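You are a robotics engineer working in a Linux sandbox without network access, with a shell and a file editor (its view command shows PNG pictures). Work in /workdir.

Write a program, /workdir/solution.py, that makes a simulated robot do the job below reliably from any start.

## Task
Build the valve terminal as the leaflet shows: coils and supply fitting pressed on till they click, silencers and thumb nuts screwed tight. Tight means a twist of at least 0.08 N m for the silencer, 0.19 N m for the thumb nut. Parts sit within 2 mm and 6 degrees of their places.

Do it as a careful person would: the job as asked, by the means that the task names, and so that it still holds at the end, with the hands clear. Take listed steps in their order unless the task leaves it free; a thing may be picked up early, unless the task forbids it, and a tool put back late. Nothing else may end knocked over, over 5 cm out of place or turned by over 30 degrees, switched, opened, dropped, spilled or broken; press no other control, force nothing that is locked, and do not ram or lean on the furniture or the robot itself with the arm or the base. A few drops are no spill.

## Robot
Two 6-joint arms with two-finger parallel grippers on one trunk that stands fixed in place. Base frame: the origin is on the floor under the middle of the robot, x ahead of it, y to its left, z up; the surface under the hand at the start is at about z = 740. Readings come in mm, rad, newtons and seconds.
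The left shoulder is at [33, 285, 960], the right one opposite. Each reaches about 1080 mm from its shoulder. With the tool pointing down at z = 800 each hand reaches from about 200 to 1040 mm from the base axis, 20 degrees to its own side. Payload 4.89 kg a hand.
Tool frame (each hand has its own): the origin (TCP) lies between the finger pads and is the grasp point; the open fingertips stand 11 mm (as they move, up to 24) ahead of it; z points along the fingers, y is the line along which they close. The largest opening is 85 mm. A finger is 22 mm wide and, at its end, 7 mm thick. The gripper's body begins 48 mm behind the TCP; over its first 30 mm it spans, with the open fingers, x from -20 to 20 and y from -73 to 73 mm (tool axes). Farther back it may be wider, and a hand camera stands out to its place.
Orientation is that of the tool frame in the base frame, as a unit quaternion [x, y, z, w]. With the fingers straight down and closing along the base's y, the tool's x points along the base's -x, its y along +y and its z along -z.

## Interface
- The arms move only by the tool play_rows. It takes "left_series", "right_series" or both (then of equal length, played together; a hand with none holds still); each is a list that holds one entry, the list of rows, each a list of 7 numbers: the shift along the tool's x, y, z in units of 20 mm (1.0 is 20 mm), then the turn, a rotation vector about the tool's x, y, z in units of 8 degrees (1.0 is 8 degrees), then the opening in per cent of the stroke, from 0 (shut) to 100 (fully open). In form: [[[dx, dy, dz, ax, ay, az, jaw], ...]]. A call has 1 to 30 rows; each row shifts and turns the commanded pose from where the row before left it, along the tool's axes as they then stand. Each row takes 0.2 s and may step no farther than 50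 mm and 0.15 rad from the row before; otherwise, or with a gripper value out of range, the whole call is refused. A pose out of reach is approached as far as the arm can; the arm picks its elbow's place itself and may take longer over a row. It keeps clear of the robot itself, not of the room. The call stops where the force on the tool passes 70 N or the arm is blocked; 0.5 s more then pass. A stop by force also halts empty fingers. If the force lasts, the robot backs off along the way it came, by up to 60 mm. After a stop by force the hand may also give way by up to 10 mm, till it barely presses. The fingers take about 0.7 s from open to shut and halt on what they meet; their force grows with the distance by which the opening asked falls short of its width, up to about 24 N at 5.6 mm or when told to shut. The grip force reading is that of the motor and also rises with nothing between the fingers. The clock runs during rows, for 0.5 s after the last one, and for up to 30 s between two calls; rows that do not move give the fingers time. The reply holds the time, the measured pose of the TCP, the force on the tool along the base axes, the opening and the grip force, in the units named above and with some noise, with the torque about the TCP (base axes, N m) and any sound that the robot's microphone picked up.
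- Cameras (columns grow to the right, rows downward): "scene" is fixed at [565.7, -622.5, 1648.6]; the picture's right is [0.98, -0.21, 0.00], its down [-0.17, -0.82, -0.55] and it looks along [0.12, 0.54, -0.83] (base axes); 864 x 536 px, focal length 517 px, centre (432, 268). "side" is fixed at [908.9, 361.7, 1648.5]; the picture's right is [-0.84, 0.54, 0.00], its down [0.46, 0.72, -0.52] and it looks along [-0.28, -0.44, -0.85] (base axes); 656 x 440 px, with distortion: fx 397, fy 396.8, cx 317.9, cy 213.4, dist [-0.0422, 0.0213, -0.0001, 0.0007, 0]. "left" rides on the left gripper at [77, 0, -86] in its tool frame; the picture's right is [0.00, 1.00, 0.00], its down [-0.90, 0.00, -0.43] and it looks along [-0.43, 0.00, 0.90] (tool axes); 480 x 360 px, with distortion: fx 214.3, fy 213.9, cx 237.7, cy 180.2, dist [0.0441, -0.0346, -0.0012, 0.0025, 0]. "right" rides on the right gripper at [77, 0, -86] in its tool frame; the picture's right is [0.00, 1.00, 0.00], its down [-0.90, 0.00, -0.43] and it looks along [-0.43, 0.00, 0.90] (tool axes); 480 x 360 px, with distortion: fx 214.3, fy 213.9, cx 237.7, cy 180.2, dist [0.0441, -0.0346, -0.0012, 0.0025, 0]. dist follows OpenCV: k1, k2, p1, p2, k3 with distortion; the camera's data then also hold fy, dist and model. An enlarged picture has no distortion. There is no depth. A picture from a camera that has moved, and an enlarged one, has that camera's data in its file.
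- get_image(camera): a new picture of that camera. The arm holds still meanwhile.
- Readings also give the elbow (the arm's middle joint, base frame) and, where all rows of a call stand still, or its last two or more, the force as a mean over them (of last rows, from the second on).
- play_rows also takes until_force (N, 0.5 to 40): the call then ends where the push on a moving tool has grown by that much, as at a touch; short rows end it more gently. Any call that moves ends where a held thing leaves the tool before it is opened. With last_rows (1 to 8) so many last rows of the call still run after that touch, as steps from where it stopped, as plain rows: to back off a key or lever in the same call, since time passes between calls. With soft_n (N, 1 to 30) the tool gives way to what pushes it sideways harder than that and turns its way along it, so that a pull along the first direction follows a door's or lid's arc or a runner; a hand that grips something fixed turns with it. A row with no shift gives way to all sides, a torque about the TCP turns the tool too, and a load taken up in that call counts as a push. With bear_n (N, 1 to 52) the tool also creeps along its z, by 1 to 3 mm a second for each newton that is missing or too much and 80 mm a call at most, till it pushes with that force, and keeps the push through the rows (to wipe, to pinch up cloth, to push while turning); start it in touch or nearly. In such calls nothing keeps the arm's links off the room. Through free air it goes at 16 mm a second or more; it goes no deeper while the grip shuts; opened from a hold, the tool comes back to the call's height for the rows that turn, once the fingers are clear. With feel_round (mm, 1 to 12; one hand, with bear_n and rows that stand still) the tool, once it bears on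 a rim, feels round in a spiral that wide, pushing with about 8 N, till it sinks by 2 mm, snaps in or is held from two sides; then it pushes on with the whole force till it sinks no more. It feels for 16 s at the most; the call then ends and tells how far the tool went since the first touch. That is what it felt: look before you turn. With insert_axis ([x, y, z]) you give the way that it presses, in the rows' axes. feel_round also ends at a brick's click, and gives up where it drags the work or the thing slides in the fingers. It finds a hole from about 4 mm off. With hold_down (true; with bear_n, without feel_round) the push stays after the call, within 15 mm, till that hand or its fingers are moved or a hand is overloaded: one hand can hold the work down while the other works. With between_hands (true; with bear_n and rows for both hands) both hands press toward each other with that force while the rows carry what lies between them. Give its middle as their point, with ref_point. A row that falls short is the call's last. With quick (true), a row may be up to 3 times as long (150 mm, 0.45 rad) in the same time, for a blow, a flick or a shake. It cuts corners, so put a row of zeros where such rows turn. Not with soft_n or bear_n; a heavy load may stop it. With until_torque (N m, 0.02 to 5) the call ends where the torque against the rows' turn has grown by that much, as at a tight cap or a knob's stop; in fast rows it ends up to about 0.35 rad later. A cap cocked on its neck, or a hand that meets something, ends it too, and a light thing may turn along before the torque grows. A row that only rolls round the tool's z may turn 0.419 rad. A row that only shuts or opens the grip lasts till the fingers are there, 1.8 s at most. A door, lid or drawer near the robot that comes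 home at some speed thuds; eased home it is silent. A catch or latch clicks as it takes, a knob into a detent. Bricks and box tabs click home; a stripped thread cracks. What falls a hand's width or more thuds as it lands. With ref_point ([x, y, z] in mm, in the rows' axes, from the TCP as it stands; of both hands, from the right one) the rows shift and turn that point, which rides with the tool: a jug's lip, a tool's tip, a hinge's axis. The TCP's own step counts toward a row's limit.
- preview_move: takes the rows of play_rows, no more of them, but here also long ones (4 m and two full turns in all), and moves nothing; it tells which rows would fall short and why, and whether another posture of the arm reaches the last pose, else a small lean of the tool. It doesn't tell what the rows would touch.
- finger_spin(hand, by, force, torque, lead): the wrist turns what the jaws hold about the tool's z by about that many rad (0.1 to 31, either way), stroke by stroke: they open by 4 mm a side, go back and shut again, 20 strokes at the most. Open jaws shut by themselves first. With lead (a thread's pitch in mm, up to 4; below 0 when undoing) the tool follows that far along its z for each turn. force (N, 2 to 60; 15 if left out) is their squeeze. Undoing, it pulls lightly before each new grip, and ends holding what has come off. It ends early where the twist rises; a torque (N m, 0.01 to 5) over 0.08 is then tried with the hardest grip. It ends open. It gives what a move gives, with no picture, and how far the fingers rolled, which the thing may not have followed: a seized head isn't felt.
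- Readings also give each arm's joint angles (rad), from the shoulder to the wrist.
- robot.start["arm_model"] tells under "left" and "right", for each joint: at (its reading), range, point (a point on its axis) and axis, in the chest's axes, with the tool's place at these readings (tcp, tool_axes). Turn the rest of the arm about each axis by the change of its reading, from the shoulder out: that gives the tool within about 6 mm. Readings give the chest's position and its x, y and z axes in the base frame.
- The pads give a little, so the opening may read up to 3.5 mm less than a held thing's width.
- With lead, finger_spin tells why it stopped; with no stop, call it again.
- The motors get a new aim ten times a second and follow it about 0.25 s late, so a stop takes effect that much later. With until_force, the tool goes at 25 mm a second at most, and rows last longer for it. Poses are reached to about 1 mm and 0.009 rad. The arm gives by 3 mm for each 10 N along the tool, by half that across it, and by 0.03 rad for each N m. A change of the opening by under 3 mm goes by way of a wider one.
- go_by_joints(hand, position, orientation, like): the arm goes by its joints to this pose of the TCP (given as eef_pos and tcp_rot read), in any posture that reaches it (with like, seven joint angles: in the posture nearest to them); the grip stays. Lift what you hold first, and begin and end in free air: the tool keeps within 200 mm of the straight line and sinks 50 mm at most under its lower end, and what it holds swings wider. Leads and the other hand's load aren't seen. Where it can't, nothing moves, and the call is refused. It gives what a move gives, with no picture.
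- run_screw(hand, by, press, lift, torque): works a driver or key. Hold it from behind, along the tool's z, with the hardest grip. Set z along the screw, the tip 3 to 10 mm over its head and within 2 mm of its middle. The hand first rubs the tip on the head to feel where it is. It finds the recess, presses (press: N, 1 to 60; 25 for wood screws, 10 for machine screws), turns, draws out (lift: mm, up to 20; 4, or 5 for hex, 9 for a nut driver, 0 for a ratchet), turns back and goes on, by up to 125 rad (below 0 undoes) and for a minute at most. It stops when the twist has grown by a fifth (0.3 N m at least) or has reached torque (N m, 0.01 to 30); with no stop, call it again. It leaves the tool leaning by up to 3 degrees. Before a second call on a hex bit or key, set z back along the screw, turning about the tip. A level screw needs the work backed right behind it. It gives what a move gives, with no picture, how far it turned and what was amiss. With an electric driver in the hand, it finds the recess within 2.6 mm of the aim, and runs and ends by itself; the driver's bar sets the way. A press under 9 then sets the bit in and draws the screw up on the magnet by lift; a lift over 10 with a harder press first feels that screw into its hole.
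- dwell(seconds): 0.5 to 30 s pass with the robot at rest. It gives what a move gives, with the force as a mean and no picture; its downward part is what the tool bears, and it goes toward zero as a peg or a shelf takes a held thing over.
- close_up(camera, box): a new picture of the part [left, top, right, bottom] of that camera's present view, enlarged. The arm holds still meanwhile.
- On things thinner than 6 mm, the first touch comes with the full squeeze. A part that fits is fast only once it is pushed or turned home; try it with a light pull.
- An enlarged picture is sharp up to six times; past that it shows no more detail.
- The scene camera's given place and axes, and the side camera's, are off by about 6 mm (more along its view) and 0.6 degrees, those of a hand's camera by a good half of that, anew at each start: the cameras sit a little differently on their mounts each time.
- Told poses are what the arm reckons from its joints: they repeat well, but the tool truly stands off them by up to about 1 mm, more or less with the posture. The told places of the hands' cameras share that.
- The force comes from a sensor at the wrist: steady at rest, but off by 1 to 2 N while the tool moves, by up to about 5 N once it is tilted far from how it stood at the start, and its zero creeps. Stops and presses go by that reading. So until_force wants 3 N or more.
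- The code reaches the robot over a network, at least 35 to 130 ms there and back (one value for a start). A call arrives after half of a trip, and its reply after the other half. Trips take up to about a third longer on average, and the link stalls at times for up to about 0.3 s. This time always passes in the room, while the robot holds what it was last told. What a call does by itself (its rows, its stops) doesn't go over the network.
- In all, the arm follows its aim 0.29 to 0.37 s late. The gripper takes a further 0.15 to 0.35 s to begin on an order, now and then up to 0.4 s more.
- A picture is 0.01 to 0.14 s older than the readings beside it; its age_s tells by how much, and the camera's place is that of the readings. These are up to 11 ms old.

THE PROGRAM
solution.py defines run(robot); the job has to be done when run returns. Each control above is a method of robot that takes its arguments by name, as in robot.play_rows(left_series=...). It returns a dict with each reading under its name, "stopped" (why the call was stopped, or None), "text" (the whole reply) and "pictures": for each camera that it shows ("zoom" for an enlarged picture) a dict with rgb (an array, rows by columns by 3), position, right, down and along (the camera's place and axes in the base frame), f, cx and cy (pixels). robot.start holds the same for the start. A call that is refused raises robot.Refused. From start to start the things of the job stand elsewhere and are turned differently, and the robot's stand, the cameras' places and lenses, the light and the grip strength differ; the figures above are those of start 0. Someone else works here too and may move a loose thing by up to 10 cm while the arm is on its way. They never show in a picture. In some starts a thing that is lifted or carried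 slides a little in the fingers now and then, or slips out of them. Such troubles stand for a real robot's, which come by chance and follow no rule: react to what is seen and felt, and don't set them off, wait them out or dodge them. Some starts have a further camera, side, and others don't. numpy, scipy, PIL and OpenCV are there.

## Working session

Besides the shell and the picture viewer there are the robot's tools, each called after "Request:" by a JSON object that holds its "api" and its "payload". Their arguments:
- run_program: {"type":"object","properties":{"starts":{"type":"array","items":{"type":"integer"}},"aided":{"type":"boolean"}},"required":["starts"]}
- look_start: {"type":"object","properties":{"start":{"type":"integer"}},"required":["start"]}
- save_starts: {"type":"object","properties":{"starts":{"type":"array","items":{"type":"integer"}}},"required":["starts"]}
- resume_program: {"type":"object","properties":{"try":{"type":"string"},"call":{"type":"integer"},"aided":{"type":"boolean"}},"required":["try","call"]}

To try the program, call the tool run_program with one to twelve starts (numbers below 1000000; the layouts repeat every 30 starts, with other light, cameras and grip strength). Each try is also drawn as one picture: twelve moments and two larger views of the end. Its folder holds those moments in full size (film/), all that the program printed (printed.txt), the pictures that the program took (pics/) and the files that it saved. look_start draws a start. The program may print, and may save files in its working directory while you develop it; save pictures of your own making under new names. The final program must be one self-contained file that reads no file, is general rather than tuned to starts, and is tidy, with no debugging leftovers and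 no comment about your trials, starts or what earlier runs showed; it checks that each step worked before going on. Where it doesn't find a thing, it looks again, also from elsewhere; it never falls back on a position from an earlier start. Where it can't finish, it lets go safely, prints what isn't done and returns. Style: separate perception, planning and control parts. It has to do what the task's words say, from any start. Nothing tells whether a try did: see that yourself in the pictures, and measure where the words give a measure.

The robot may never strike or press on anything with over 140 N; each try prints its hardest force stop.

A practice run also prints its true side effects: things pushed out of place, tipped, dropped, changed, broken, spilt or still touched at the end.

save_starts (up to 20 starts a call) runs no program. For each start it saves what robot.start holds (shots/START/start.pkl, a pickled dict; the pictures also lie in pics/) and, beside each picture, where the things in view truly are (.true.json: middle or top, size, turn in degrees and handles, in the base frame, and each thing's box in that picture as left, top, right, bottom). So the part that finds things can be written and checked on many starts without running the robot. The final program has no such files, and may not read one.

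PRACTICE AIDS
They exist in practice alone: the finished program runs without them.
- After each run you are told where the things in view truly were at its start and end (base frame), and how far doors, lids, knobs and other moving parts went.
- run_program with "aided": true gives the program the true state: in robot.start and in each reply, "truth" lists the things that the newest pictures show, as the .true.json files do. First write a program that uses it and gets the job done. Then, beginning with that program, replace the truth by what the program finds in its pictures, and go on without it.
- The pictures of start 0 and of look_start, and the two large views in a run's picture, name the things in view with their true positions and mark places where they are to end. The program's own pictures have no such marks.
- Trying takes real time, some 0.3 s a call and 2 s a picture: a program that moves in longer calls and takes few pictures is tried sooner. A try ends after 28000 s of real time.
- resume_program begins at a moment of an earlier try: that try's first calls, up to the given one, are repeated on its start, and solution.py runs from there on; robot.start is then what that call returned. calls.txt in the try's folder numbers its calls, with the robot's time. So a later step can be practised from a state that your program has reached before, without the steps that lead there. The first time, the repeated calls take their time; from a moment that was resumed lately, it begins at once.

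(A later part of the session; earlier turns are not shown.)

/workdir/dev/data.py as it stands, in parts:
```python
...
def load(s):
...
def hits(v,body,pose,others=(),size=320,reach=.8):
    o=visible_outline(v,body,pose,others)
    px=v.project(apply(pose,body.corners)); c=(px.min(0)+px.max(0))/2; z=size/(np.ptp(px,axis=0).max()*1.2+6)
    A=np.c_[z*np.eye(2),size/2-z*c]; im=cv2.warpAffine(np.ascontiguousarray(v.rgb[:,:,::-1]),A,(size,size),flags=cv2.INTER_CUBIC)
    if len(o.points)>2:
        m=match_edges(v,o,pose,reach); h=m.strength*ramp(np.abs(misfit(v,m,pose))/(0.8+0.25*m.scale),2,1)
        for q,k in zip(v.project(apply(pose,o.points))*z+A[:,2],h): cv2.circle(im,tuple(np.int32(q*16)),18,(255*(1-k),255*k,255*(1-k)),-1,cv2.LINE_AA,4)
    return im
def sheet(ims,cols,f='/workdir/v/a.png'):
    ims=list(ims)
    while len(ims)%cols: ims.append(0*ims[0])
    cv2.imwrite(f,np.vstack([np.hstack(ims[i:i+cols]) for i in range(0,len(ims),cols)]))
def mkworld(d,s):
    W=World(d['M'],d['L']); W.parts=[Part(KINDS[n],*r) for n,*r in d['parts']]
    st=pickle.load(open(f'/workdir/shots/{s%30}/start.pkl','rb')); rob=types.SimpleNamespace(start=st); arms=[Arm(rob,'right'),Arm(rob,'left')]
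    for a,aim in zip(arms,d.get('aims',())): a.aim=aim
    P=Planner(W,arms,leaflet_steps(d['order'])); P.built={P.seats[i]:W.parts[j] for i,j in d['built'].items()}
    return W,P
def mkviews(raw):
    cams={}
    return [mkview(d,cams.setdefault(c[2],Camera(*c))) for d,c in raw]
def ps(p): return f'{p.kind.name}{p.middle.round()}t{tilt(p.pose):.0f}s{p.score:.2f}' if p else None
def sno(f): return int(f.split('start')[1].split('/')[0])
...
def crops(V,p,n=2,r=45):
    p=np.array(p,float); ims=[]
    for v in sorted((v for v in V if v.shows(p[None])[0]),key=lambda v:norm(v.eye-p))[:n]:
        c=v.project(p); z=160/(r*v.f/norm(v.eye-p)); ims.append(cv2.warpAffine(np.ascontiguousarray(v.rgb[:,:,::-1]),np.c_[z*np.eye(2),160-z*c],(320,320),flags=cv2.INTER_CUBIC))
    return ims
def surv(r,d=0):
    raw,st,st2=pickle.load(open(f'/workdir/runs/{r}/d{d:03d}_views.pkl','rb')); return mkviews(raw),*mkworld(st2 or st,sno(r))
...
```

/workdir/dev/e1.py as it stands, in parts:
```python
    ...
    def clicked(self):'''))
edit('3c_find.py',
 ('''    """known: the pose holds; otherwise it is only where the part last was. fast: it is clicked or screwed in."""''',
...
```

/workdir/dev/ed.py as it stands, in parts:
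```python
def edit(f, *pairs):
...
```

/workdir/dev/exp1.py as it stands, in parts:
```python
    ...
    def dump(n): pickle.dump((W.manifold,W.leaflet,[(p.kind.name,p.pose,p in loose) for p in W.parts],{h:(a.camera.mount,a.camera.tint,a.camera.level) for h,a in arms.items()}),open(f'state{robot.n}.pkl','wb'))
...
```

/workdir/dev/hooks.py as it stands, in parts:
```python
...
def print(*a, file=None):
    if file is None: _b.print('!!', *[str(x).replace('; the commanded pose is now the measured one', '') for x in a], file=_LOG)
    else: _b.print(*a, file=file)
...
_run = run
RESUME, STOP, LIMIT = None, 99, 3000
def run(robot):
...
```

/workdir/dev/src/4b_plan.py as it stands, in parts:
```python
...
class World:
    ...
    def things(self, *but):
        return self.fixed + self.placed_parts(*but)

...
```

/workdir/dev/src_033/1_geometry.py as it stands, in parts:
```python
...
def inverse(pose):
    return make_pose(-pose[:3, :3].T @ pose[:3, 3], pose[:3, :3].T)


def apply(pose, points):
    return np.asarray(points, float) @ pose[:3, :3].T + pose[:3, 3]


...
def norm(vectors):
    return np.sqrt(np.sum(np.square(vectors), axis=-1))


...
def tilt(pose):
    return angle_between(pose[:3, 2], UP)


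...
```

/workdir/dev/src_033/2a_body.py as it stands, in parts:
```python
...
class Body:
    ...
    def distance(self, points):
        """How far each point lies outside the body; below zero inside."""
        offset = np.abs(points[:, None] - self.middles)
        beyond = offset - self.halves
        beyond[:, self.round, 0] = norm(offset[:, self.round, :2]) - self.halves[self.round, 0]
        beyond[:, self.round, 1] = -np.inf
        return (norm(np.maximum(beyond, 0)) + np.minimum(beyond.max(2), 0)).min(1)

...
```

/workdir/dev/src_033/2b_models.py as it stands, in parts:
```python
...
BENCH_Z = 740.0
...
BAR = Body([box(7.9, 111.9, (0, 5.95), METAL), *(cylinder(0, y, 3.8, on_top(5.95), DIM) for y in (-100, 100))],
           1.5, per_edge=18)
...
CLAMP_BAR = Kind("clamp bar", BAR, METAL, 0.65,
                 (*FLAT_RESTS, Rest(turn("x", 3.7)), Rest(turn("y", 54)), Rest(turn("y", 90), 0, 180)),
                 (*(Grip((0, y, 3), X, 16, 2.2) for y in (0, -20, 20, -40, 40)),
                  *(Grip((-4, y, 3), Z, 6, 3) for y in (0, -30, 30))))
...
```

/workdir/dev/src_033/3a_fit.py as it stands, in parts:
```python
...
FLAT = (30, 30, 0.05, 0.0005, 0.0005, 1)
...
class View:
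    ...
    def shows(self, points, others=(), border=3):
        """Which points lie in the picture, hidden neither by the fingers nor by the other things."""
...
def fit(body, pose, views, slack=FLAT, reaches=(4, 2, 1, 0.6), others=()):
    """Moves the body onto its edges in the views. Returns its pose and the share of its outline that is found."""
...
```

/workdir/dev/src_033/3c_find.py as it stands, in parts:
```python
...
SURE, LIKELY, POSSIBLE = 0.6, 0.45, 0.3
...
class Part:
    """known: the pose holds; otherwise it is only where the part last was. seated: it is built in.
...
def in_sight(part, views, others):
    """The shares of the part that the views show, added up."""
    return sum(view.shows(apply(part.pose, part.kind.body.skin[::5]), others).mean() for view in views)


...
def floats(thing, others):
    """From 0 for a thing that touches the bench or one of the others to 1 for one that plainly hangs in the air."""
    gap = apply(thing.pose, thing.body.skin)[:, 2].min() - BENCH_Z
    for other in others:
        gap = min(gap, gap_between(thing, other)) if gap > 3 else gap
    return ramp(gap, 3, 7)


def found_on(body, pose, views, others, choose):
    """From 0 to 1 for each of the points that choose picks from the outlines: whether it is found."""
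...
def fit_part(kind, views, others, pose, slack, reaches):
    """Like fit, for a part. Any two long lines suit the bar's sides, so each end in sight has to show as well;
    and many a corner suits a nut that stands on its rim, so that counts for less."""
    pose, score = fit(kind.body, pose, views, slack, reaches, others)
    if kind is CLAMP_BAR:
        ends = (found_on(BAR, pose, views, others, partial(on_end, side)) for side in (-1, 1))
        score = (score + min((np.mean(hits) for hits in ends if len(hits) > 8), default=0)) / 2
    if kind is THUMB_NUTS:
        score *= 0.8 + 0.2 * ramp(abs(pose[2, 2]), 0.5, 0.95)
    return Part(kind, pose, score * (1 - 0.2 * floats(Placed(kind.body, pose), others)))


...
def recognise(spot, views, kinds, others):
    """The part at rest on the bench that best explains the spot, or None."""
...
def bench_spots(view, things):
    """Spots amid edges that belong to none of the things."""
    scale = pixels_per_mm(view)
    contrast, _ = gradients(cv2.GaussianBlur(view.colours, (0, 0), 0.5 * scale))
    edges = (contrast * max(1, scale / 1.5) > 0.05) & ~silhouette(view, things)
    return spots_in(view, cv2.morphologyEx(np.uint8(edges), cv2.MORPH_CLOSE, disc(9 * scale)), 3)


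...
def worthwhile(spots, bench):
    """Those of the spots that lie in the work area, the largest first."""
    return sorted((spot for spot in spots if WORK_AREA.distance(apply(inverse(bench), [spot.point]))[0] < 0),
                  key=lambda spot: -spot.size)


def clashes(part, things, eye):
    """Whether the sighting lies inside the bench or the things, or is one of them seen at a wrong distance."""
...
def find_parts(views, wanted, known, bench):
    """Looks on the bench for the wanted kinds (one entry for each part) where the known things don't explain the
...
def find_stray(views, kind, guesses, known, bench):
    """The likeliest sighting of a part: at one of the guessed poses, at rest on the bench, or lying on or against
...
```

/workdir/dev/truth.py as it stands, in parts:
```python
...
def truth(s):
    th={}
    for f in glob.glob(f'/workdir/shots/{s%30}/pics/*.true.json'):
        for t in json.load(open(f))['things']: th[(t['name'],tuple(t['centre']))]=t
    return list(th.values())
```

```bash
cd /workdir/dev; sed -i 's/None, 99, 3000/None, 99, 5000/' hooks.py; export OMP_NUM_THREADS=1 OPENBLAS_NUM_THREADS=1; grep -v "^   #\|^base\|^hold\|^in \|^confirm" ../runs/034_start228/log.txt | awk '/^review d1 /||/^survey/{print} /look d65/{p=1} /look d106/{p=0} p' | grep -v "^pick\|^look.*coil\|^look.*valve" | cut -c1-150
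cat > t.py <<'EOF'
from data import *
ims=[]
T=np.array([572,-81,748.])
for r in ['034_start228','033_start198']:
    V,W,P=surv(r)
    ims+=crops(V,T,3,130)
V,W,P=surv('034_start228')
ims+=crops(V,[561,292,748],2,130)
ims.append(cv2.resize(cv2.imread('/workdir/runs/034_start228/d093_look.jpg'),(320,320)))
sheet(ims,3)
EOF
python t.py; grep -n "^RACKS" -B1 -A6 src/2b_models.py; grep -n "^BAR" -A4 src/2b_models.py
```

```text
review d1 [674. 329.] 2 11s
survey 18 clamp bar[674. 329. 779.]t15s0.62
look d65 clamp bar[674. 329. 779.]t15s0.62 moved [0. 0. 0. 0. 0. 0.] False
!! Trouble: the clamp bar isn't where it was
review d66 [674. 329.] 2 4s
stray clamp bar[568. 281. 764.]t63s0.40 13s
review d67 [674. 329.] 3 2s clamp bar[565. 253. 748.]t90s0.72
== call 365 built 10 sim 938s real 1221s cpu 185s
== call 383 built 11 sim 971s real 1254s cpu 187s
== call 407 built 12 sim 1013s real 1299s cpu 189s
== call 427 built 13 sim 1047s real 1339s cpu 190s
== call 448 built 14 sim 1084s real 1376s cpu 191s
== call 467 built 15 sim 1120s real 1410s cpu 192s
look d93 clamp bar[561. 292. 748.]t90s0.71 moved [-4.3 38.8 -0.   0.   0.   0.3] True
look d94 clamp bar[560. 306. 745.]t43s0.47 moved [ -6.   14.3  -4.7  -0.6 133.2   0. ] True
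!! Trouble: there is no way to grasp the clamp bar
review d95 [506. 317.] 2 0s
== call 482 built 15 sim 1158s real 1446s cpu 202s
!! Trouble: no hand can get at the clamp bar
== call 482 built 15 sim 1158s real 1448s cpu 203s
review d96 [560. 306.] 2 2s
stray clamp bar[676. 184. 769.]t11s0.60 10s
review d97 [676. 184.] 3 6s
stray clamp bar[572. 284. 758.]t62s0.58 21s
review d98 [542. 355.] 2 0s
review d99 [542. 175.] 2 4s
review d100 [692. 355.] 2 2s
review d101 [692. 175.] 2 5s
review d102 [842. 355.] 2 0s
review d103 [842. 175.] 2 4s
review d104 [542.  -5.] 2 3s clamp bar[551. -38. 759.]t88s0.72
look d105 clamp bar[573. -81. 750.]t30s0.52 moved [ 22.8 -42.7 -11.1  17.  -55.8  -1.3] True
111-WORK_AREA = Body([box((-225, 330), 470, (-10, 110), VAGUE)])
112:RACKS = Body([box((-143, -108), (180, 370), (0, RACK_HEIGHT), METAL),
113-              box((-154, -124), (-346, -190), (0, RACK_HEIGHT), METAL),
114-              *(box((-153, -113), (y - 12, y + 12), (0, RACK_HEIGHT), METAL) for y in (-70, 70)),
115-              box((-3, 15), 174, (0, 10), METAL)])
116-MARKINGS = Body([box((-235, 500), y, (-1, 0), VAGUE) for y in ((-369, -358), (-382, -379), (423, 437))] +
117-                [box((x - 1, x + 1), (-552, -380), (-1, 0), VAGUE) for x in (-184, 146)] +
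118-                [box((-260, -228), 600, (-1, 0), VAGUE)])
47:BAR = Body([box(7.9, 111.9, (0, 5.95), METAL), *(cylinder(0, y, 3.8, on_top(5.95), DIM) for y in (-100, 100))],
48-           1.5, per_edge=18)
49-NUT = Body([cylinder(0, 0, 6.5, (0, 4), METAL), cylinder(0, 0, 12.1, (4, 14), METAL),
50-            cylinder(0, 0, 3.3, on_top(14.1), DIM), cylinder(0, 0, 3.3, (-0.02, 0.1), DIM)], 1.5)
51-SILENCER = Body([cylinder(0, 0, 4.6, (0, 7.8), BLACK), cylinder(0, 0, 8.2, (7.8, 13), BLACK),
```

View /workdir/v/a.png

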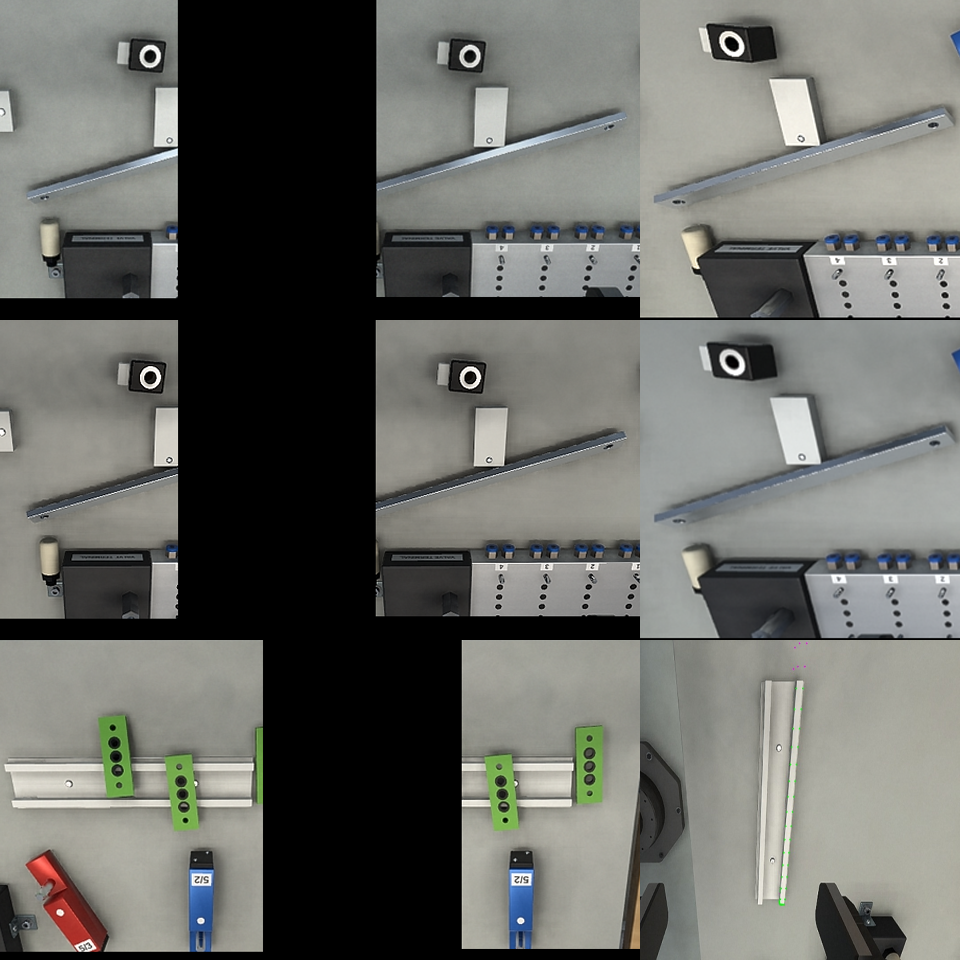

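```bash
cd /workdir/dev; export OMP_NUM_THREADS=1 OPENBLAS_NUM_THREADS=1; ls -d ../runs/*_start{18,48,78,108,138,168,198,228}/d000_views.pkl 2>/dev/null
cat > t.py <<'EOF'
from data import *
T=np.array([572,-81,748.])
d,c,n,pose,prior,st=pickle.load(open('/workdir/runs/034_start228/d106_look.pkl','rb'))
print(pose.round(3))
real=S.refine
def ref(kind,p,views,others,*a):
    r=real(kind,p,views,others,*a)
    if kind is CLAMP_BAR and r.score>.35: print('   refine',ps(Part(kind,p)),'->',ps(r),len(views))
    return r
ims=[]
for r in ['034_start228','033_start198']:
    V,W,P=surv(r); print(r)
    S.refine=real
    for cam in {id(v.camera):v.camera for v in V}.values():
        vs=sorted([v for v in V if v.camera is cam and v.shows(T[None],border=-10)[0]],key=lambda v:norm(v.eye-T))[:3]
        if not vs: continue
        p=real(CLAMP_BAR,pose,vs,W.fixed); print(' true',len(vs),ps(p),fit(BAR,p.pose,vs,FLAT,(.6,),W.fixed)[1],[(len(h),np.mean(h+[0]).round(2)) for h in (found_on(BAR,p.pose,vs,W.fixed,partial(on_end,s)) for s in(-1,1))])
        ims+=[hits(v,BAR,p.pose,W.fixed,size=500)[150:350] for v in vs]
    S.refine=ref
    F=find_parts(V,[p.kind for p in W.parts],W.fixed,W.bench); print([ps(p) for p in F if p.kind is CLAMP_BAR])
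sheet(ims,2)
EOF
timeout 500 python t.py 2>&1 | sed 's/clamp bar//g' | cut -c1-150 | head -70
```

```text
../runs/019_start18/d000_views.pkl
../runs/023_start108/d000_views.pkl
../runs/024_start138/d000_views.pkl
../runs/026_start168/d000_views.pkl
../runs/031_start108/d000_views.pkl
../runs/032_start108/d000_views.pkl
../runs/033_start198/d000_views.pkl
../runs/034_start228/d000_views.pkl
[[  0.56  -0.29   0.77 569.6 ]
 [  0.17   0.96   0.23 -82.18]
 [ -0.81   0.     0.59 745.7 ]
 [  0.     0.     0.     1.  ]]
034_start228
 true 3 [572. -80. 748.]t54s0.55 0.6586997909870337 [(42, np.float64(0.77)), (21, np.float64(0.42))]
 true 1 [573. -81. 747.]t54s0.76 0.7522737857300199 [(10, np.float64(0.84)), (36, np.float64(0.73))]
   refine [575. -82. 754.]t0s0.00 -> [574. -79. 755.]t1s0.39 2
   refine [548. -87. 748.]t90s0.00 -> [546. -84. 752.]t88s0.36 2
   refine [573. -84. 748.]t90s0.00 -> [573. -83. 748.]t90s0.46 2
   refine [572. -75. 743.]t0s0.00 -> [573. -76. 747.]t1s0.38 1
   refine [570. -73. 754.]t0s0.00 -> [574. -79. 743.]t0s0.38 1
   refine [576. -71. 754.]t0s0.00 -> [581. -83. 733.]t0s0.39 1
   refine [572. -78. 750.]t4s0.00 -> [575. -86. 730.]t0s0.39 1
   refine [572. -76. 748.]t54s0.00 -> [572. -79. 748.]t51s0.59 1
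   refine [570. -87. 748.]t90s0.00 -> [565. -78. 761.]t83s0.39 1
   refine [575. -80. 754.]t0s0.00 -> [574. -79. 752.]t0s0.43 2
   refine [542. -82. 748.]t54s0.00 -> [542. -81. 748.]t54s0.44 2
   refine [572. -85. 748.]t90s0.00 -> [571. -84. 749.]t89s0.52 2
   refine [560. -37. 748.]t90s0.00 -> [560. -35. 748.]t90s0.60 2
   refine [574. -82. 743.]t0s0.00 -> [575. -82. 743.]t0s0.46 2
   refine [571. -80. 750.]t4s0.00 -> [574. -83. 743.]t0s0.42 2
   refine [569. -86. 748.]t54s0.00 -> [567. -82. 749.]t53s0.40 2
   refine [562. -62. 748.]t90s0.00 -> [559. -57. 748.]t90s0.44 2
   refine [564. -62. 748.]t90s0.00 -> [563. -55. 748.]t90s0.49 2
   refine [447. 180. 748.]t90s0.00 -> [447. 181. 748.]t90s0.38 3
   refine [634. -53. 754.]t0s0.00 -> [632. -50. 754.]t23s0.38 1
   refine [632. -52. 754.]t0s0.00 -> [625. -47. 770.]t6s0.36 1
   refine [634. -56. 750.]t4s0.00 -> [634. -54. 750.]t4s0.38 1
   refine [633. -60. 748.]t90s0.00 -> [627. -58. 757.]t102s0.35 1
   refine [640. -63. 748.]t90s0.00 -> [642. -63. 755.]t94s0.58 1
   refine [ 728. -176.  743.]t0s0.00 -> [ 725. -167.  743.]t0s0.37 3
   refine [ 728. -172.  743.]t0s0.00 -> [ 725. -167.  743.]t0s0.37 3
   refine [ 618. -173.  754.]t0s0.00 -> [ 617. -171.  754.]t0s0.41 3
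   refine [ 712. -132.  754.]t0s0.00 -> [ 707. -132.  743.]t0s0.35 3
   refine [ 724. -163.  750.]t4s0.00 -> [ 724. -162.  756.]t6s0.42 3
   refine [ 615. -171.  748.]t90s0.00 -> [ 615. -172.  748.]t90s0.41 3
   refine [631.  67. 748.]t54s0.00 -> [629.  71. 751.]t57s0.39 2
   refine [641.  82. 748.]t90s0.00 -> [641.  92. 748.]t90s0.37 2
   refine [ 689. -228.  743.]t0s0.00 -> [ 689. -229.  743.]t0s0.43 3
   refine [ 688. -230.  750.]t4s0.00 -> [ 689. -229.  754.]t32s0.61 3
   refine [ 687. -230.  748.]t54s0.00 -> [ 687. -229.  748.]t54s0.43 3
   refine [553.  21. 754.]t0s0.00 -> [553.  19. 751.]t1s0.37 3
   refine [553.  46. 750.]t4s0.00 -> [552.  48. 743.]t0s0.56 3
   refine [551. -43. 748.]t90s0.00 -> [551. -43. 748.]t90s0.38 3
   refine [511.  35. 743.]t0s0.00 -> [510.  39. 742.]t1s0.46 1
   refine [512.  35. 743.]t0s0.00 -> [513.  35. 747.]t0s0.40 1
   refine [510.  31. 754.]t0s0.00 -> [513.  30. 755.]t5s0.51 1
   refine [550.  15. 750.]t4s0.00 -> [551.  15. 750.]t4s0.38 1
   refine [ 773. -136.  748.]t90s0.00 -> [ 774. -136.  751.]t95s0.47 3
   refine [540. 165. 743.]t0s0.00 -> [541. 164. 743.]t0s0.45 3
   refine [526. 292. 748.]t90s0.00 -> [528. 298. 748.]t90s0.40 3
   refine [529. 292. 748.]t90s0.00 -> [531. 292. 748.]t90s0.36 3
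   refine [676. 303. 750.]t4s0.00 -> [675. 305. 762.]t26s0.42 3
   refine [628. -68. 754.]t0s0.00 -> [628. -73. 762.]t30s0.54 3
   refine [528. 289. 748.]t90s0.00 -> [528. 293. 752.]t85s0.42 3
   refine [530. 291. 748.]t90s0.00 -> [531. 292. 748.]t90s0.36 3
   refine [680. 345. 754.]t0s0.00 -> [675. 340. 770.]t11s0.39 3
   refine [680. 345. 754.]t0s0.00 -> [674. 340. 776.]t15s0.52 3
   refine [677. 327. 750.]t4s0.00 -> [672. 329. 785.]t14s0.60 3
   refine [678. 332. 750.]t4s0.00 -> [674. 329. 779.]t15s0.62 3
   refine [ 779. -124.  748.]t54s0.00 -> [ 778. -123.  748.]t54s0.40 3
   refine [ 781. -127.  748.]t90s0.00 -> [ 782. -126.  746.]t88s0.49 3
   refine [ 781. -123.  748.]t90s0.00 -> [ 781. -124.  748.]t90s0.36 3
   refine [840. 229. 743.]t0s0.00 -> [841. 233. 743.]t0s0.47 3
   refine [446. 177. 748.]t90s0.00 -> [446. 174. 735.]t90s0.41 3
   refine [ 871. -573.  748.]t54s0.00 -> [ 869. -571.  748.]t66s0.39 2
   refine [ 871. -482.  748.]t54s0.00 -> [ 873. -484.  748.]t54s0.39 2
   refine [ 878. -573.  748.]t90s0.00 -> [ 872. -575.  762.]t91s0.49 2
   refine [ 712. -211.  748.]t90s0.00 -> [ 712. -212.  750.]t91s0.36 3
```

View /workdir/v/a.png

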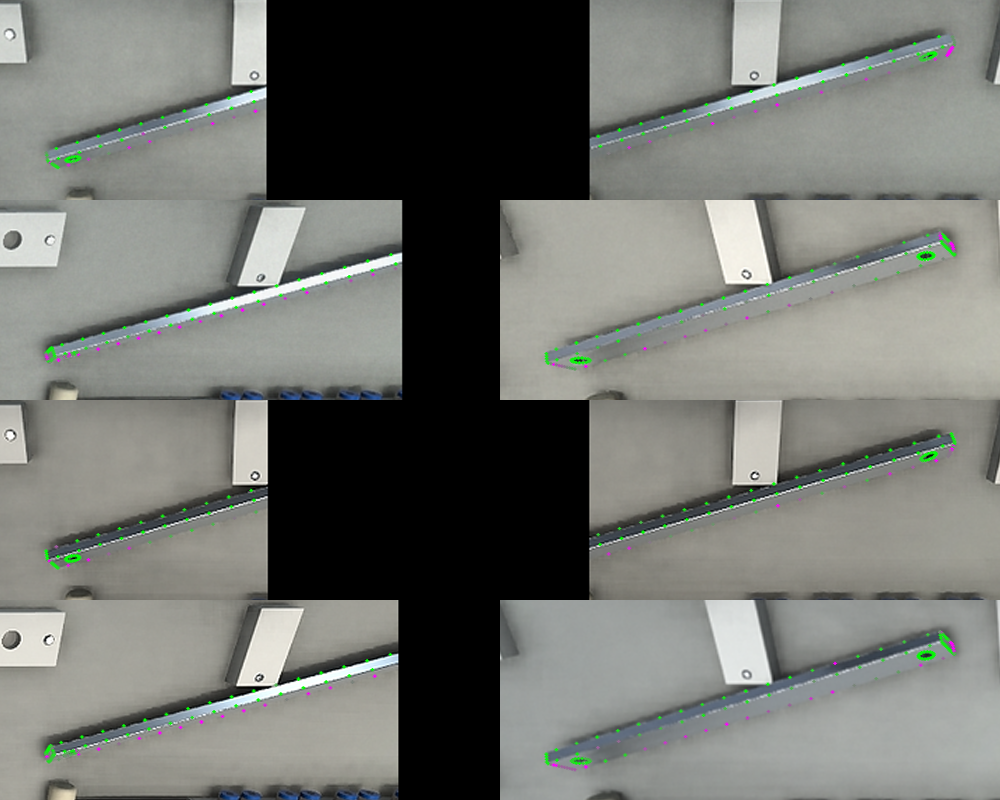

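```bash
cd /workdir/dev; export OMP_NUM_THREADS=1 OPENBLAS_NUM_THREADS=1
cat > tbar2.py <<'EOF'
from data import *
real=S.refine; R=[]
def ref(kind,p,views,others,*a):
    r=real(kind,p,views,others,*a)
    if r.score>.35: feat(r,views,others)
    return r
def feat(r,vs,others):
    e=[found_on(BAR,r.pose,vs,others,partial(on_end,s)) for s in(-1,1)]
    R.append(dict(run=run,err=norm(r.middle-T),mid=r.middle,tilt=tilt(r.pose),score=r.score,plain=fit(BAR,r.pose,vs,(.01,)*3+(1e-4,)*3,(.6,),others)[1],n=[len(h) for h in e],m=[np.mean(h) if h else 0 for h in e],
      fl=floats(r.placed,others),sight=in_sight(r,vs,others),low=apply(r.pose,BAR.skin)[:,2].min()-BENCH_Z,clash=clashes(r,others,vs[0].eye),nv=len(vs)))
S.refine=ref
for run in sys.argv[2:]:
    V,W,P=surv(run); T=np.array([t for t in truth(sno(run)%30) if 'bar' in t['name']][0]['centre'])
    for spot in worthwhile([s for v in V for s in bench_spots(v,W.fixed)],W.bench): S.recognise(spot,V,[CLAMP_BAR],W.fixed)
    pickle.dump(R,open(sys.argv[1],'wb')); print(run,len(R),flush=True)
EOF
(timeout 560 python -u tbar2.py /tmp/b1.pkl 034_start228 033_start198 024_start138 026_start168 034_start205 034_start206 034_start207 034_start208 034_start209 029_start189 029_start192 033_start193 033_start194 033_start195 > /tmp/a.txt 2>&1 &); timeout 560 python -u tbar2.py /tmp/b2.pkl 032_start108 034_start210 034_start211 034_start212 034_start213 034_start214 034_start215 033_start196 033_start197 033_start199 033_start200 033_start201 033_start202 033_start203 | tail -1; sleep 10; tail -1 /tmp/a.txt
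```

```text
032_start108 396
034_start228 446
```

```bash
cd /workdir/dev; export OMP_NUM_THREADS=1 OPENBLAS_NUM_THREADS=1
cat > t.py <<'EOF'
from data import *
R=pickle.load(open('/tmp/b1.pkl','rb'))+pickle.load(open('/tmp/b2.pkl','rb'))
def show(r): print(r['run'][-3:],f"err{r['err']:4.0f}",r['mid'].round(),f"t{r['tilt']:.0f} s{r['score']:.2f} p{r['plain']:.2f}",r['n'],np.round(r['m'],2),f"fl{r['fl']:.1f} si{r['sight']:.2f} low{r['low']:.0f} nv{r['nv']}")
seen=[]
for r in sorted(R,key=lambda r:-r['score']):
    if r['clash'] or r['score']<.52 or any(norm(r['mid']-m)<3 for m in seen): continue
    seen.append(r['mid']); show(r)
EOF
python t.py | head -50; sed -n '/^def visible_outline/,/^def joined/p' src/3a_fit.py | head -110
```

```text
108 err   1 [571. -82. 748.] t53 s0.77 p0.77 [10, 73] [0.89 0.78] fl0.0 si1.30 low-1 nv2
108 err 422 [865. 222. 753.] t87 s0.77 p0.60 [0, 59] [0.   0.92] fl0.0 si1.40 low5 nv3
228 err 430 [874. 224. 764.] t56 s0.68 p0.46 [0, 40] [0.   0.88] fl0.0 si1.41 low2 nv3
108 err 117 [455. -90. 748.] t54 s0.68 p0.46 [0, 16] [0.   0.91] fl0.0 si0.65 low-0 nv1
228 err 115 [458. -96. 748.] t54 s0.67 p0.52 [0, 18] [0.   0.85] fl0.0 si0.64 low-0 nv1
228 err 215 [ 721. -236.  758.] t91 s0.66 p0.48 [4, 68] [0.3  0.84] fl0.0 si1.46 low1 nv3
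228 err 431 [675. 338. 749.] t84 s0.65 p0.31 [0, 19] [0.   0.97] fl0.0 si1.80 low-1 nv3
108 err 136 [513.  42. 748.] t90 s0.64 p0.44 [16, 4] [0.84 0.14] fl0.0 si0.99 low-0 nv1
228 err   5 [567. -82. 748.] t90 s0.64 p0.80 [45, 15] [0.47 0.55] fl0.0 si2.26 low-0 nv3
108 err 132 [475.   8. 753.] t93 s0.64 p0.41 [4, 19] [0.31 0.87] fl0.0 si1.00 low-3 nv1
108 err  19 [569. -99. 753.] t90 s0.63 p0.78 [0, 15] [0.   0.49] fl0.0 si0.78 low3 nv1
228 err 394 [642. 307. 749.] t87 s0.63 p0.35 [0, 30] [0.   0.91] fl0.0 si1.96 low-2 nv3
108 err 423 [639. 337. 750.] t59 s0.63 p0.46 [73, 0] [0.79 0.  ] fl0.0 si1.91 low-2 nv3
108 err   8 [565. -82. 750.] t88 s0.61 p0.81 [30, 15] [0.42 0.59] fl0.0 si1.72 low1 nv2
108 err 427 [648. 339. 750.] t89 s0.61 p0.26 [0, 20] [0.   0.97] fl0.0 si1.92 low-1 nv3
228 err 117 [455. -83. 748.] t54 s0.61 p0.51 [0, 17] [0.  0.7] fl0.0 si0.64 low-0 nv1
108 err 400 [674. 305. 748.] t90 s0.61 p0.31 [0, 20] [0.   0.89] fl0.0 si1.80 low-0 nv3
228 err 114 [495.   2. 750.] t89 s0.60 p0.40 [5, 68] [0.04 0.81] fl0.0 si1.57 low1 nv3
228 err 316 [639. 228. 742.] t0 s0.60 p0.37 [0, 26] [0.   0.85] fl0.0 si0.62 low-1 nv1
228 err 395 [638. 308. 743.] t0 s0.60 p0.32 [0, 30] [0.   0.88] fl0.0 si1.86 low-0 nv3
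108 err 412 [670. 319. 748.] t90 s0.60 p0.39 [0, 20] [0.   0.81] fl0.0 si1.81 low-0 nv3
228 err 375 [446. 273. 748.] t90 s0.60 p0.34 [17, 0] [0.85 0.  ] fl0.0 si1.11 low-0 nv2
228 err  48 [560. -35. 748.] t90 s0.60 p0.39 [4, 22] [0.01 0.8 ] fl0.0 si1.29 low-0 nv2
228 err 117 [455. -87. 748.] t54 s0.60 p0.42 [0, 17] [0.   0.74] fl0.0 si0.67 low-0 nv1
108 err   5 [567. -79. 749.] t88 s0.59 p0.45 [4, 16] [0.39 0.73] fl0.0 si1.30 low1 nv2
108 err 180 [568.  99. 747.] t45 s0.59 p0.37 [0, 17] [0.   0.83] fl0.0 si0.82 low-2 nv1
228 err 402 [635. 316. 751.] t83 s0.59 p0.38 [0, 83] [0.   0.81] fl0.0 si2.04 low-2 nv3
228 err 308 [637. 219. 743.] t0 s0.58 p0.27 [0, 12] [0.  0.9] fl0.0 si1.26 low-0 nv2
228 err 391 [642. 304. 748.] t90 s0.58 p0.37 [0, 40] [0.   0.78] fl0.0 si1.99 low-0 nv3
228 err 185 [ 684. -229.  753.] t31 s0.58 p0.54 [0, 92] [0.   0.63] fl0.0 si1.22 low7 nv3
108 err 149 [450.   5. 748.] t90 s0.58 p0.46 [40, 4] [0.71 0.02] fl0.0 si1.67 low-0 nv3
228 err 147 [453.   5. 748.] t90 s0.58 p0.38 [38, 4] [0.78 0.03] fl0.0 si1.66 low-0 nv3
228 err 367 [448. 264. 748.] t54 s0.58 p0.38 [0, 30] [0.   0.77] fl0.0 si1.17 low-0 nv2
108 err  46 [564. -35. 748.] t90 s0.58 p0.33 [4, 18] [0.03 0.82] fl0.0 si1.37 low-0 nv2
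108 err 403 [674. 309. 748.] t90 s0.57 p0.31 [0, 20] [0.   0.85] fl0.0 si1.79 low-0 nv3
108 err   9 [581. -80. 747.] t59 s0.57 p0.55 [8, 74] [0.39 0.62] fl0.0 si1.31 low-1 nv2
228 err 187 [ 687. -229.  750.] t4 s0.57 p0.47 [80, 0] [0.66 0.  ] fl0.0 si1.25 low-0 nv3
228 err 420 [648. 332. 748.] t90 s0.57 p0.39 [0, 20] [0.   0.75] fl0.0 si1.95 low0 nv3
108 err 417 [676. 323. 748.] t90 s0.57 p0.39 [0, 20] [0.   0.74] fl0.0 si1.78 low-0 nv3
108 err  99 [ 614. -170.  748.] t90 s0.56 p0.43 [19, 36] [0.69 0.7 ] fl0.0 si2.41 low-0 nv3
228 err   6 [568. -86. 748.] t90 s0.56 p0.74 [30, 15] [0.38 0.39] fl0.0 si1.70 low-0 nv2
108 err 137 [509.  41. 754.] t61 s0.56 p0.44 [34, 6] [0.68 0.26] fl0.0 si1.00 low-1 nv1
228 err 189 [ 689. -230.  744.] t30 s0.56 p0.49 [0, 73] [0.   0.64] fl0.0 si1.78 low-3 nv3
228 err 303 [638. 215. 750.] t4 s0.56 p0.35 [16, 0] [0.82 0.  ] fl0.0 si0.57 low-0 nv1
228 err 402 [639. 315. 743.] t0 s0.55 p0.34 [0, 36] [0.   0.76] fl0.0 si1.86 low-0 nv3
108 err 423 [647. 335. 749.] t89 s0.55 p0.36 [0, 20] [0.   0.75] fl0.0 si1.94 low-1 nv3
108 err  32 [556. -55. 757.] t87 s0.55 p0.51 [4, 17] [0.14 0.6 ] fl0.0 si1.35 low8 nv2
228 err  21 [552. -85. 748.] t56 s0.55 p0.46 [6, 48] [0.04 0.65] fl0.0 si1.16 low-0 nv2
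108 err 420 [670. 327. 748.] t90 s0.55 p0.37 [0, 20] [0.   0.72] fl0.0 si1.82 low-0 nv3
228 err 397 [638. 310. 749.] t2 s0.55 p0.39 [88, 0] [0.7 0. ] fl0.0 si1.83 low2 nv3
def visible_outline(view, body, pose, others=()):
    outline = body.outline(apply(inverse(pose), view.eye))
    seen = view.shows(apply(pose, outline.points), others)
    return Outline(*(a[seen] for a in outline))


def misfit(view, matches, pose):
    """The distances in pixels between the outline's points and their edges."""
    return np.sum((view.project(apply(pose, matches.points)) - matches.pixels) * matches.normals, axis=1)


def on_edge(view, matches, pose):
    """From 0 to 1 for each of the outline's points: whether it lies on a clear edge."""
    return matches.strength * ramp(np.abs(misfit(view, matches, pose)) / (0.8 + 0.25 * matches.scale), 2, 1)


def fit(body, pose, views, slack=FLAT, reaches=(4, 2, 1, 0.6), others=()):
    """Moves the body onto its edges in the views. Returns its pose and the share of its outline that is found."""
    start, stiffness, score = pose, np.diag(1 / np.square(slack)), 0.0
    for reach in reaches:
        outlines = [(view, visible_outline(view, body, pose, others)) for view in views]
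        found = [(view, match_edges(view, o, pose, reach)) for view, o in outlines if len(o.points) >= 10]
        if not found:
            return start, 0.0
        for narrowing in (0.6, 0.4, 0.25, 0.25):
            matrix, vector = stiffness.copy(), stiffness @ step_between(pose, start)
            for view, matches in found:
                camera, points = view.pose, apply(pose, matches.points)
                local = apply(inverse(camera), points)
                slope = np.c_[matches.normals, -np.sum(matches.normals * local[:, :2], 1) / local[:, 2]]
                slope = (slope * view.f / local[:, 2:]) @ camera[:3, :3].T
                jacobian = np.c_[slope, np.cross(points - pose[:3, 3], slope)]
                errors = misfit(view, matches, pose)
                weights = matches.strength / (1 + (errors / max(0.8, narrowing * reach * matches.scale)) ** 2) ** 2
                weights *= min(1, 60 / len(errors)) / (0.3 + 0.04 * matches.scale) ** 2
                matrix += jacobian.T @ (jacobian * weights[:, None])
                vector -= jacobian.T @ (errors * weights)
            pose = moved(pose, np.linalg.solve(matrix, vector))
        hits = [on_edge(view, matches, pose) for view, matches in found]
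        score = float(np.average(np.concatenate(hits), weights=np.concatenate([m.weight for _, m in found])))
    return pose, score
```

```bash
cd /workdir/dev; export OMP_NUM_THREADS=1 OPENBLAS_NUM_THREADS=1
cat > e.py <<'EOF'
from ed import edit
edit('3c_find.py',
('''        score = (score + min((np.mean(hits) for hits in ends if len(hits) > 8), default=0)) / 2
''','''        score = (score + min(np.mean(hits) if hits else LIKELY for hits in ends)) / 2
'''),
("so each end in sight has to show as well;","so both of its ends have to show as well;"))
EOF
python e.py
cat > tbar3.py <<'EOF'
from data import *
import time
for pat in sys.argv[1:]:
  for f in sorted(glob.glob(f'/workdir/runs/{pat}/d000_views.pkl')):
    run=f.split('/')[-2]; V,W,P=surv(run); T=np.array([t for t in truth(sno(run)%30) if 'bar' in t['name']][0]['centre']); t=time.time()
    F=find_parts(V,[p.kind for p in W.parts],W.fixed,W.bench)
    print(run[-3:],len(F),*[f'e{norm(p.middle-T):.0f}t{tilt(p.pose):.0f}s{p.score:.2f}' for p in F if p.kind is CLAMP_BAR],f'{time.time()-t:.0f}s',end=' | ',flush=True)
EOF
(timeout 570 python -u tbar3.py '019_start18' '023_start108' '024_start138' '026_start168' '033*' > /tmp/a.txt 2>&1 &); timeout 570 python -u tbar3.py '031_start108' '032_start108' '034*' '029*'; sleep 5; echo; cat /tmp/a.txt
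```

```text
108 18 e1t51s0.76 41s | 108 18 e1t54s0.75 31s | 205 18 e1t2s0.84 36s | 206 18 e17t0s0.76 36s | 207 18 e1t2s0.74 20s | 208 18 e0t0s0.96 48s | 209 18 e1t0s0.89 22s | 210 18 e1t0s0.87 20s | 211 18 e2t1s0.80 25s | 212 18 e1t0s0.93 13s | 213 18 e1t0s0.93 14s | 214 18 e1t0s0.89 53s | 215 18 e1t0s0.93 22s | 228 18 e1t54s0.67 50s | 181 18 e1t2s0.83 14s | 182 18 e1t0s0.92 12s | 183 18 e1t0s0.91 20s | 184 18 e1t0s0.89 27s | 185 18 e1t0s0.96 23s | 
t18 18 e1t54s0.75 32s | 108 18 e1t52s0.78 24s | 138 18 e366t88s0.60 404s | 168 18 e1t53s0.82 27s | 193 18 e1t0s0.86 25s | 194 18 e1t0s0.79 32s | 
```

```bash
cd /workdir/dev; export OMP_NUM_THREADS=1 OPENBLAS_NUM_THREADS=1; ps aux --sort=-%cpu | head -3 | cut -c1-150
cat > t.py <<'EOF'
from data import *
T=np.array([572,-81,748.])
d,c,n,pose,prior,st=pickle.load(open('/workdir/runs/034_start228/d106_look.pkl','rb'))
real=S.refine
def ref(kind,p,views,others,*a):
    r=real(kind,p,views,others,*a)
    if kind is CLAMP_BAR and r.score>.42: print('   refine',ps(Part(kind,p)),'->',ps(r),len(views))
    return r
ims=[]
for r in ['024_start138']:
    V,W,P=surv(r); print(r)
    for cam in {id(v.camera):v.camera for v in V}.values():
        vs=sorted([v for v in V if v.camera is cam and v.shows(T[None],border=-10)[0]],key=lambda v:norm(v.eye-T))[:3]
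        if not vs: continue
        p=real(CLAMP_BAR,pose,vs,W.fixed); print(' true',len(vs),ps(p),fit(BAR,p.pose,vs,FLAT,(.6,),W.fixed)[1],[(len(h),np.mean(h+[0]).round(2)) for h in (found_on(BAR,p.pose,vs,W.fixed,partial(on_end,s)) for s in(-1,1))])
        ims+=[hits(v,BAR,p.pose,W.fixed,size=500)[150:350] for v in vs]
    S.refine=ref
    sp=worthwhile([s for v in V for s in bench_spots(v,W.fixed)],W.bench); print(len(sp))
    for i,s in enumerate(sp):
        if BAR.distance(apply(inverse(pose),[s.point]))[0]<8: print(i,s.point.round(),round(s.size,1),ps(S.recognise(s,V,[CLAMP_BAR],W.fixed)))
sheet(ims,2)
EOF
timeout 500 python t.py 2>&1 | sed 's/clamp bar//g' | cut -c1-150 | head -50
```

```text
USER       PID %CPU %MEM    VSZ   RSS TTY      STAT START   TIME COMMAND
root         1  0.5  0.3  67292 14552 ?        S<Ll Dec23   4:34 /process_api --firecracker-init --addr 0.0.0.0:2024 --max-ws-buffer-size 32768 --bloc
024_start138
 true 3 [572. -81. 748.]t52s0.37 0.473660127133042 [(31, np.float64(0.58)), (57, np.float64(0.27))]
303
86 [551.   3. 750.] 14.9 [554. -92. 750.]t90s0.32
88 [558. -21. 750.] 14.5 [577. -94. 753.]t0s0.22
94 [ 606. -176.  750.] 14.1 [572. -83. 748.]t90s0.39
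   refine [566. -65. 748.]t90s0.00 -> [566. -62. 748.]t90s0.42 3
107 [550.   2. 750.] 12.4 [566. -62. 748.]t90s0.42
109 [ 599. -186.  750.] 12.3 [570. -92. 746.]t90s0.28
112 [ 598. -179.  750.] 12.1 [569. -86. 746.]t90s0.34
   refine [568. -80. 748.]t90s0.00 -> [568. -81. 748.]t90s0.42 3
   refine [566. -81. 748.]t90s0.00 -> [567. -82. 748.]t90s0.43 3
119 [ 580. -126.  750.] 11.6 [568. -81. 748.]t90s0.42
   refine [571. -78. 754.]t0s0.00 -> [573. -78. 752.]t26s0.42 3
124 [ 580. -125.  750.] 11.1 [573. -78. 752.]t26s0.42
126 [542.   3. 750.] 11.0 [578. -86. 743.]t0s0.32
136 [572. -95. 750.] 10.2 [576. -94. 748.]t92s0.37
139 [546.  26. 750.] 9.9 [543. 126. 739.]t90s0.38
145 [ 573. -112.  750.] 9.8 [568. -86. 749.]t91s0.41
147 [545. -21. 750.] 9.7 [565. -87. 751.]t3s0.30
   refine [566. -83. 748.]t90s0.00 -> [568. -85. 748.]t90s0.49 3
148 [551. -40. 750.] 9.7 [568. -85. 748.]t90s0.49
   refine [570. -88. 743.]t0s0.00 -> [572. -84. 743.]t0s0.42 3
   refine [569. -91. 748.]t90s0.00 -> [568. -86. 748.]t90s0.57 3
   refine [569. -90. 748.]t90s0.00 -> [568. -86. 748.]t90s0.56 3
149 [ 579. -133.  750.] 9.7 [568. -86. 748.]t90s0.57
   refine [569. -92. 748.]t90s0.00 -> [568. -86. 748.]t90s0.57 3
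150 [ 585. -153.  750.] 9.7 [568. -86. 748.]t90s0.57
   refine [568. -86. 748.]t90s0.00 -> [568. -86. 748.]t90s0.51 3
155 [556. -51. 750.] 9.3 [568. -86. 748.]t90s0.51
159 [546. -17. 750.] 8.9 [578. -84. 751.]t4s0.31
   refine [567. -82. 748.]t90s0.00 -> [567. -85. 749.]t91s0.44 3
160 [569. -95. 750.] 8.9 [567. -85. 749.]t91s0.44
163 [ 588. -158.  750.] 8.8 [564. -74. 749.]t64s0.37
165 [ 572. -105.  750.] 8.7 [569. -82. 748.]t90s0.40
   refine [565. -84. 748.]t90s0.00 -> [567. -85. 748.]t90s0.55 3
   refine [570. -83. 748.]t90s0.00 -> [569. -80. 748.]t83s0.46 3
168 [ 585. -148.  750.] 8.6 [567. -85. 748.]t90s0.55
181 [569. -91. 750.] 8.0 [572. -84. 743.]t0s0.31
183 [ 592. -152.  750.] 7.9 [575. -84. 752.]t2s0.30
186 [557. -35. 750.] 7.5 [577. -84. 750.]t4s0.32
190 [ 584. -127.  750.] 7.4 [573. -84. 748.]t54s0.32
196 [538.  -4. 750.] 7.1 [565. -76. 748.]t90s0.30
   refine [576. -90. 748.]t90s0.00 -> [576. -93. 747.]t94s0.53 3
203 [549.  23. 750.] 6.4 [576. -93. 747.]t94s0.53
207 [570. -73. 750.] 6.3 [576. -94. 748.]t93s0.37
   refine [567. -81. 748.]t90s0.00 -> [567. -83. 748.]t90s0.43 3
209 [569. -75. 750.] 6.2 [567. -83. 748.]t90s0.43
213 [536.  22. 750.] 6.0 [574. -87. 743.]t0s0.29
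   refine [567. -84. 748.]t90s0.00 -> [568. -85. 748.]t91s0.44 3
```

View /workdir/v/a.png

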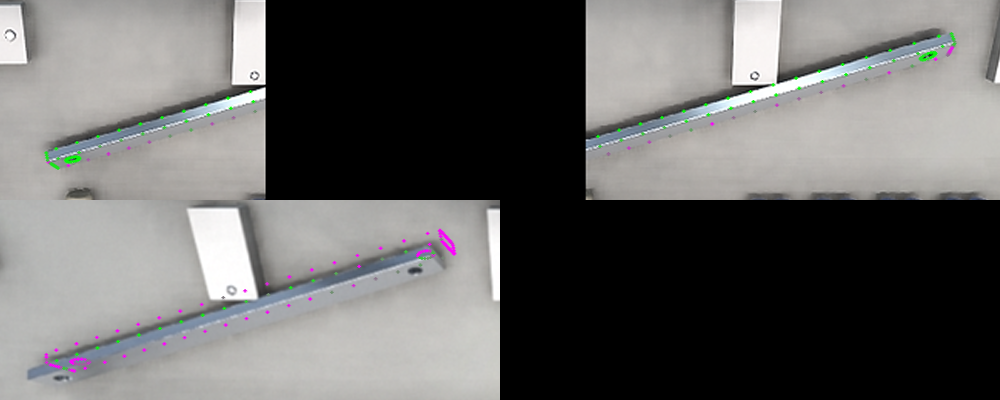

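```bash
cd /workdir/dev; export OMP_NUM_THREADS=1 OPENBLAS_NUM_THREADS=1; sed -i 's/cams.setdefault(c\[2\],Camera/cams.setdefault(c[0].tobytes(),Camera/' data.py
cat > t.py <<'EOF'
from data import *
import time
for a in sys.argv[1:]:
    r,d=a.split(':'); raw,st,st2=pickle.load(open(f'/workdir/runs/{r}/d{int(d):03d}_views.pkl','rb')); V=mkviews(raw); W,P=mkworld(st,sno(r))
    bar=[p for p in W.parts if p.kind is CLAMP_BAR][0]; bar.known=False; t=time.time()
    print(a,[ps(p) for p in find_parts(V,[CLAMP_BAR],W.things(),W.bench)],ps(find_stray(V,CLAMP_BAR,[bar.pose],W.things(),W.bench)),round(time.time()-t),flush=True)
EOF
(timeout 500 python t.py 034_start228:66 034_start228:67 034_start228:96 034_start228:97 034_start228:104 034_start228:107 > /tmp/a.txt 2>&1 &) ; timeout 500 python t.py 033_start198:97 033_start198:98 033_start198:99 033_start198:100; sleep 20; cat /tmp/a.txt
```

```text
033_start198:97 ['clamp bar[510.  -9. 747.]t90s0.48'] clamp bar[511. -11. 747.]t102s0.60 80
033_start198:98 ['clamp bar[628. -20. 748.]t54s0.47'] clamp bar[518. -11. 744.]t101s0.56 83
033_start198:99 ['clamp bar[499.  -9. 746.]t90s0.60'] clamp bar[499.  -9. 746.]t89s0.63 75
033_start198:100 ['clamp bar[499.  -9. 746.]t90s0.65'] clamp bar[498.  -8. 747.]t103s0.69 74
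034_start228:66 [] clamp bar[575. 279. 820.]t0s0.28 13
034_start228:67 ['clamp bar[572. 251. 753.]t64s0.64'] clamp bar[573. 257. 759.]t64s0.68 20
034_start228:96 ['clamp bar[676. 184. 769.]t11s0.46'] clamp bar[676. 184. 769.]t11s0.46 13
034_start228:97 [] clamp bar[572. 284. 758.]t62s0.58 42
034_start228:104 ['clamp bar[560. -58. 750.]t89s0.48'] clamp bar[567. -83. 759.]t102s0.65 55
034_start228:107 ['clamp bar[571. -87. 746.]t100s0.65'] clamp bar[573. -86. 747.]t82s0.81 28
```

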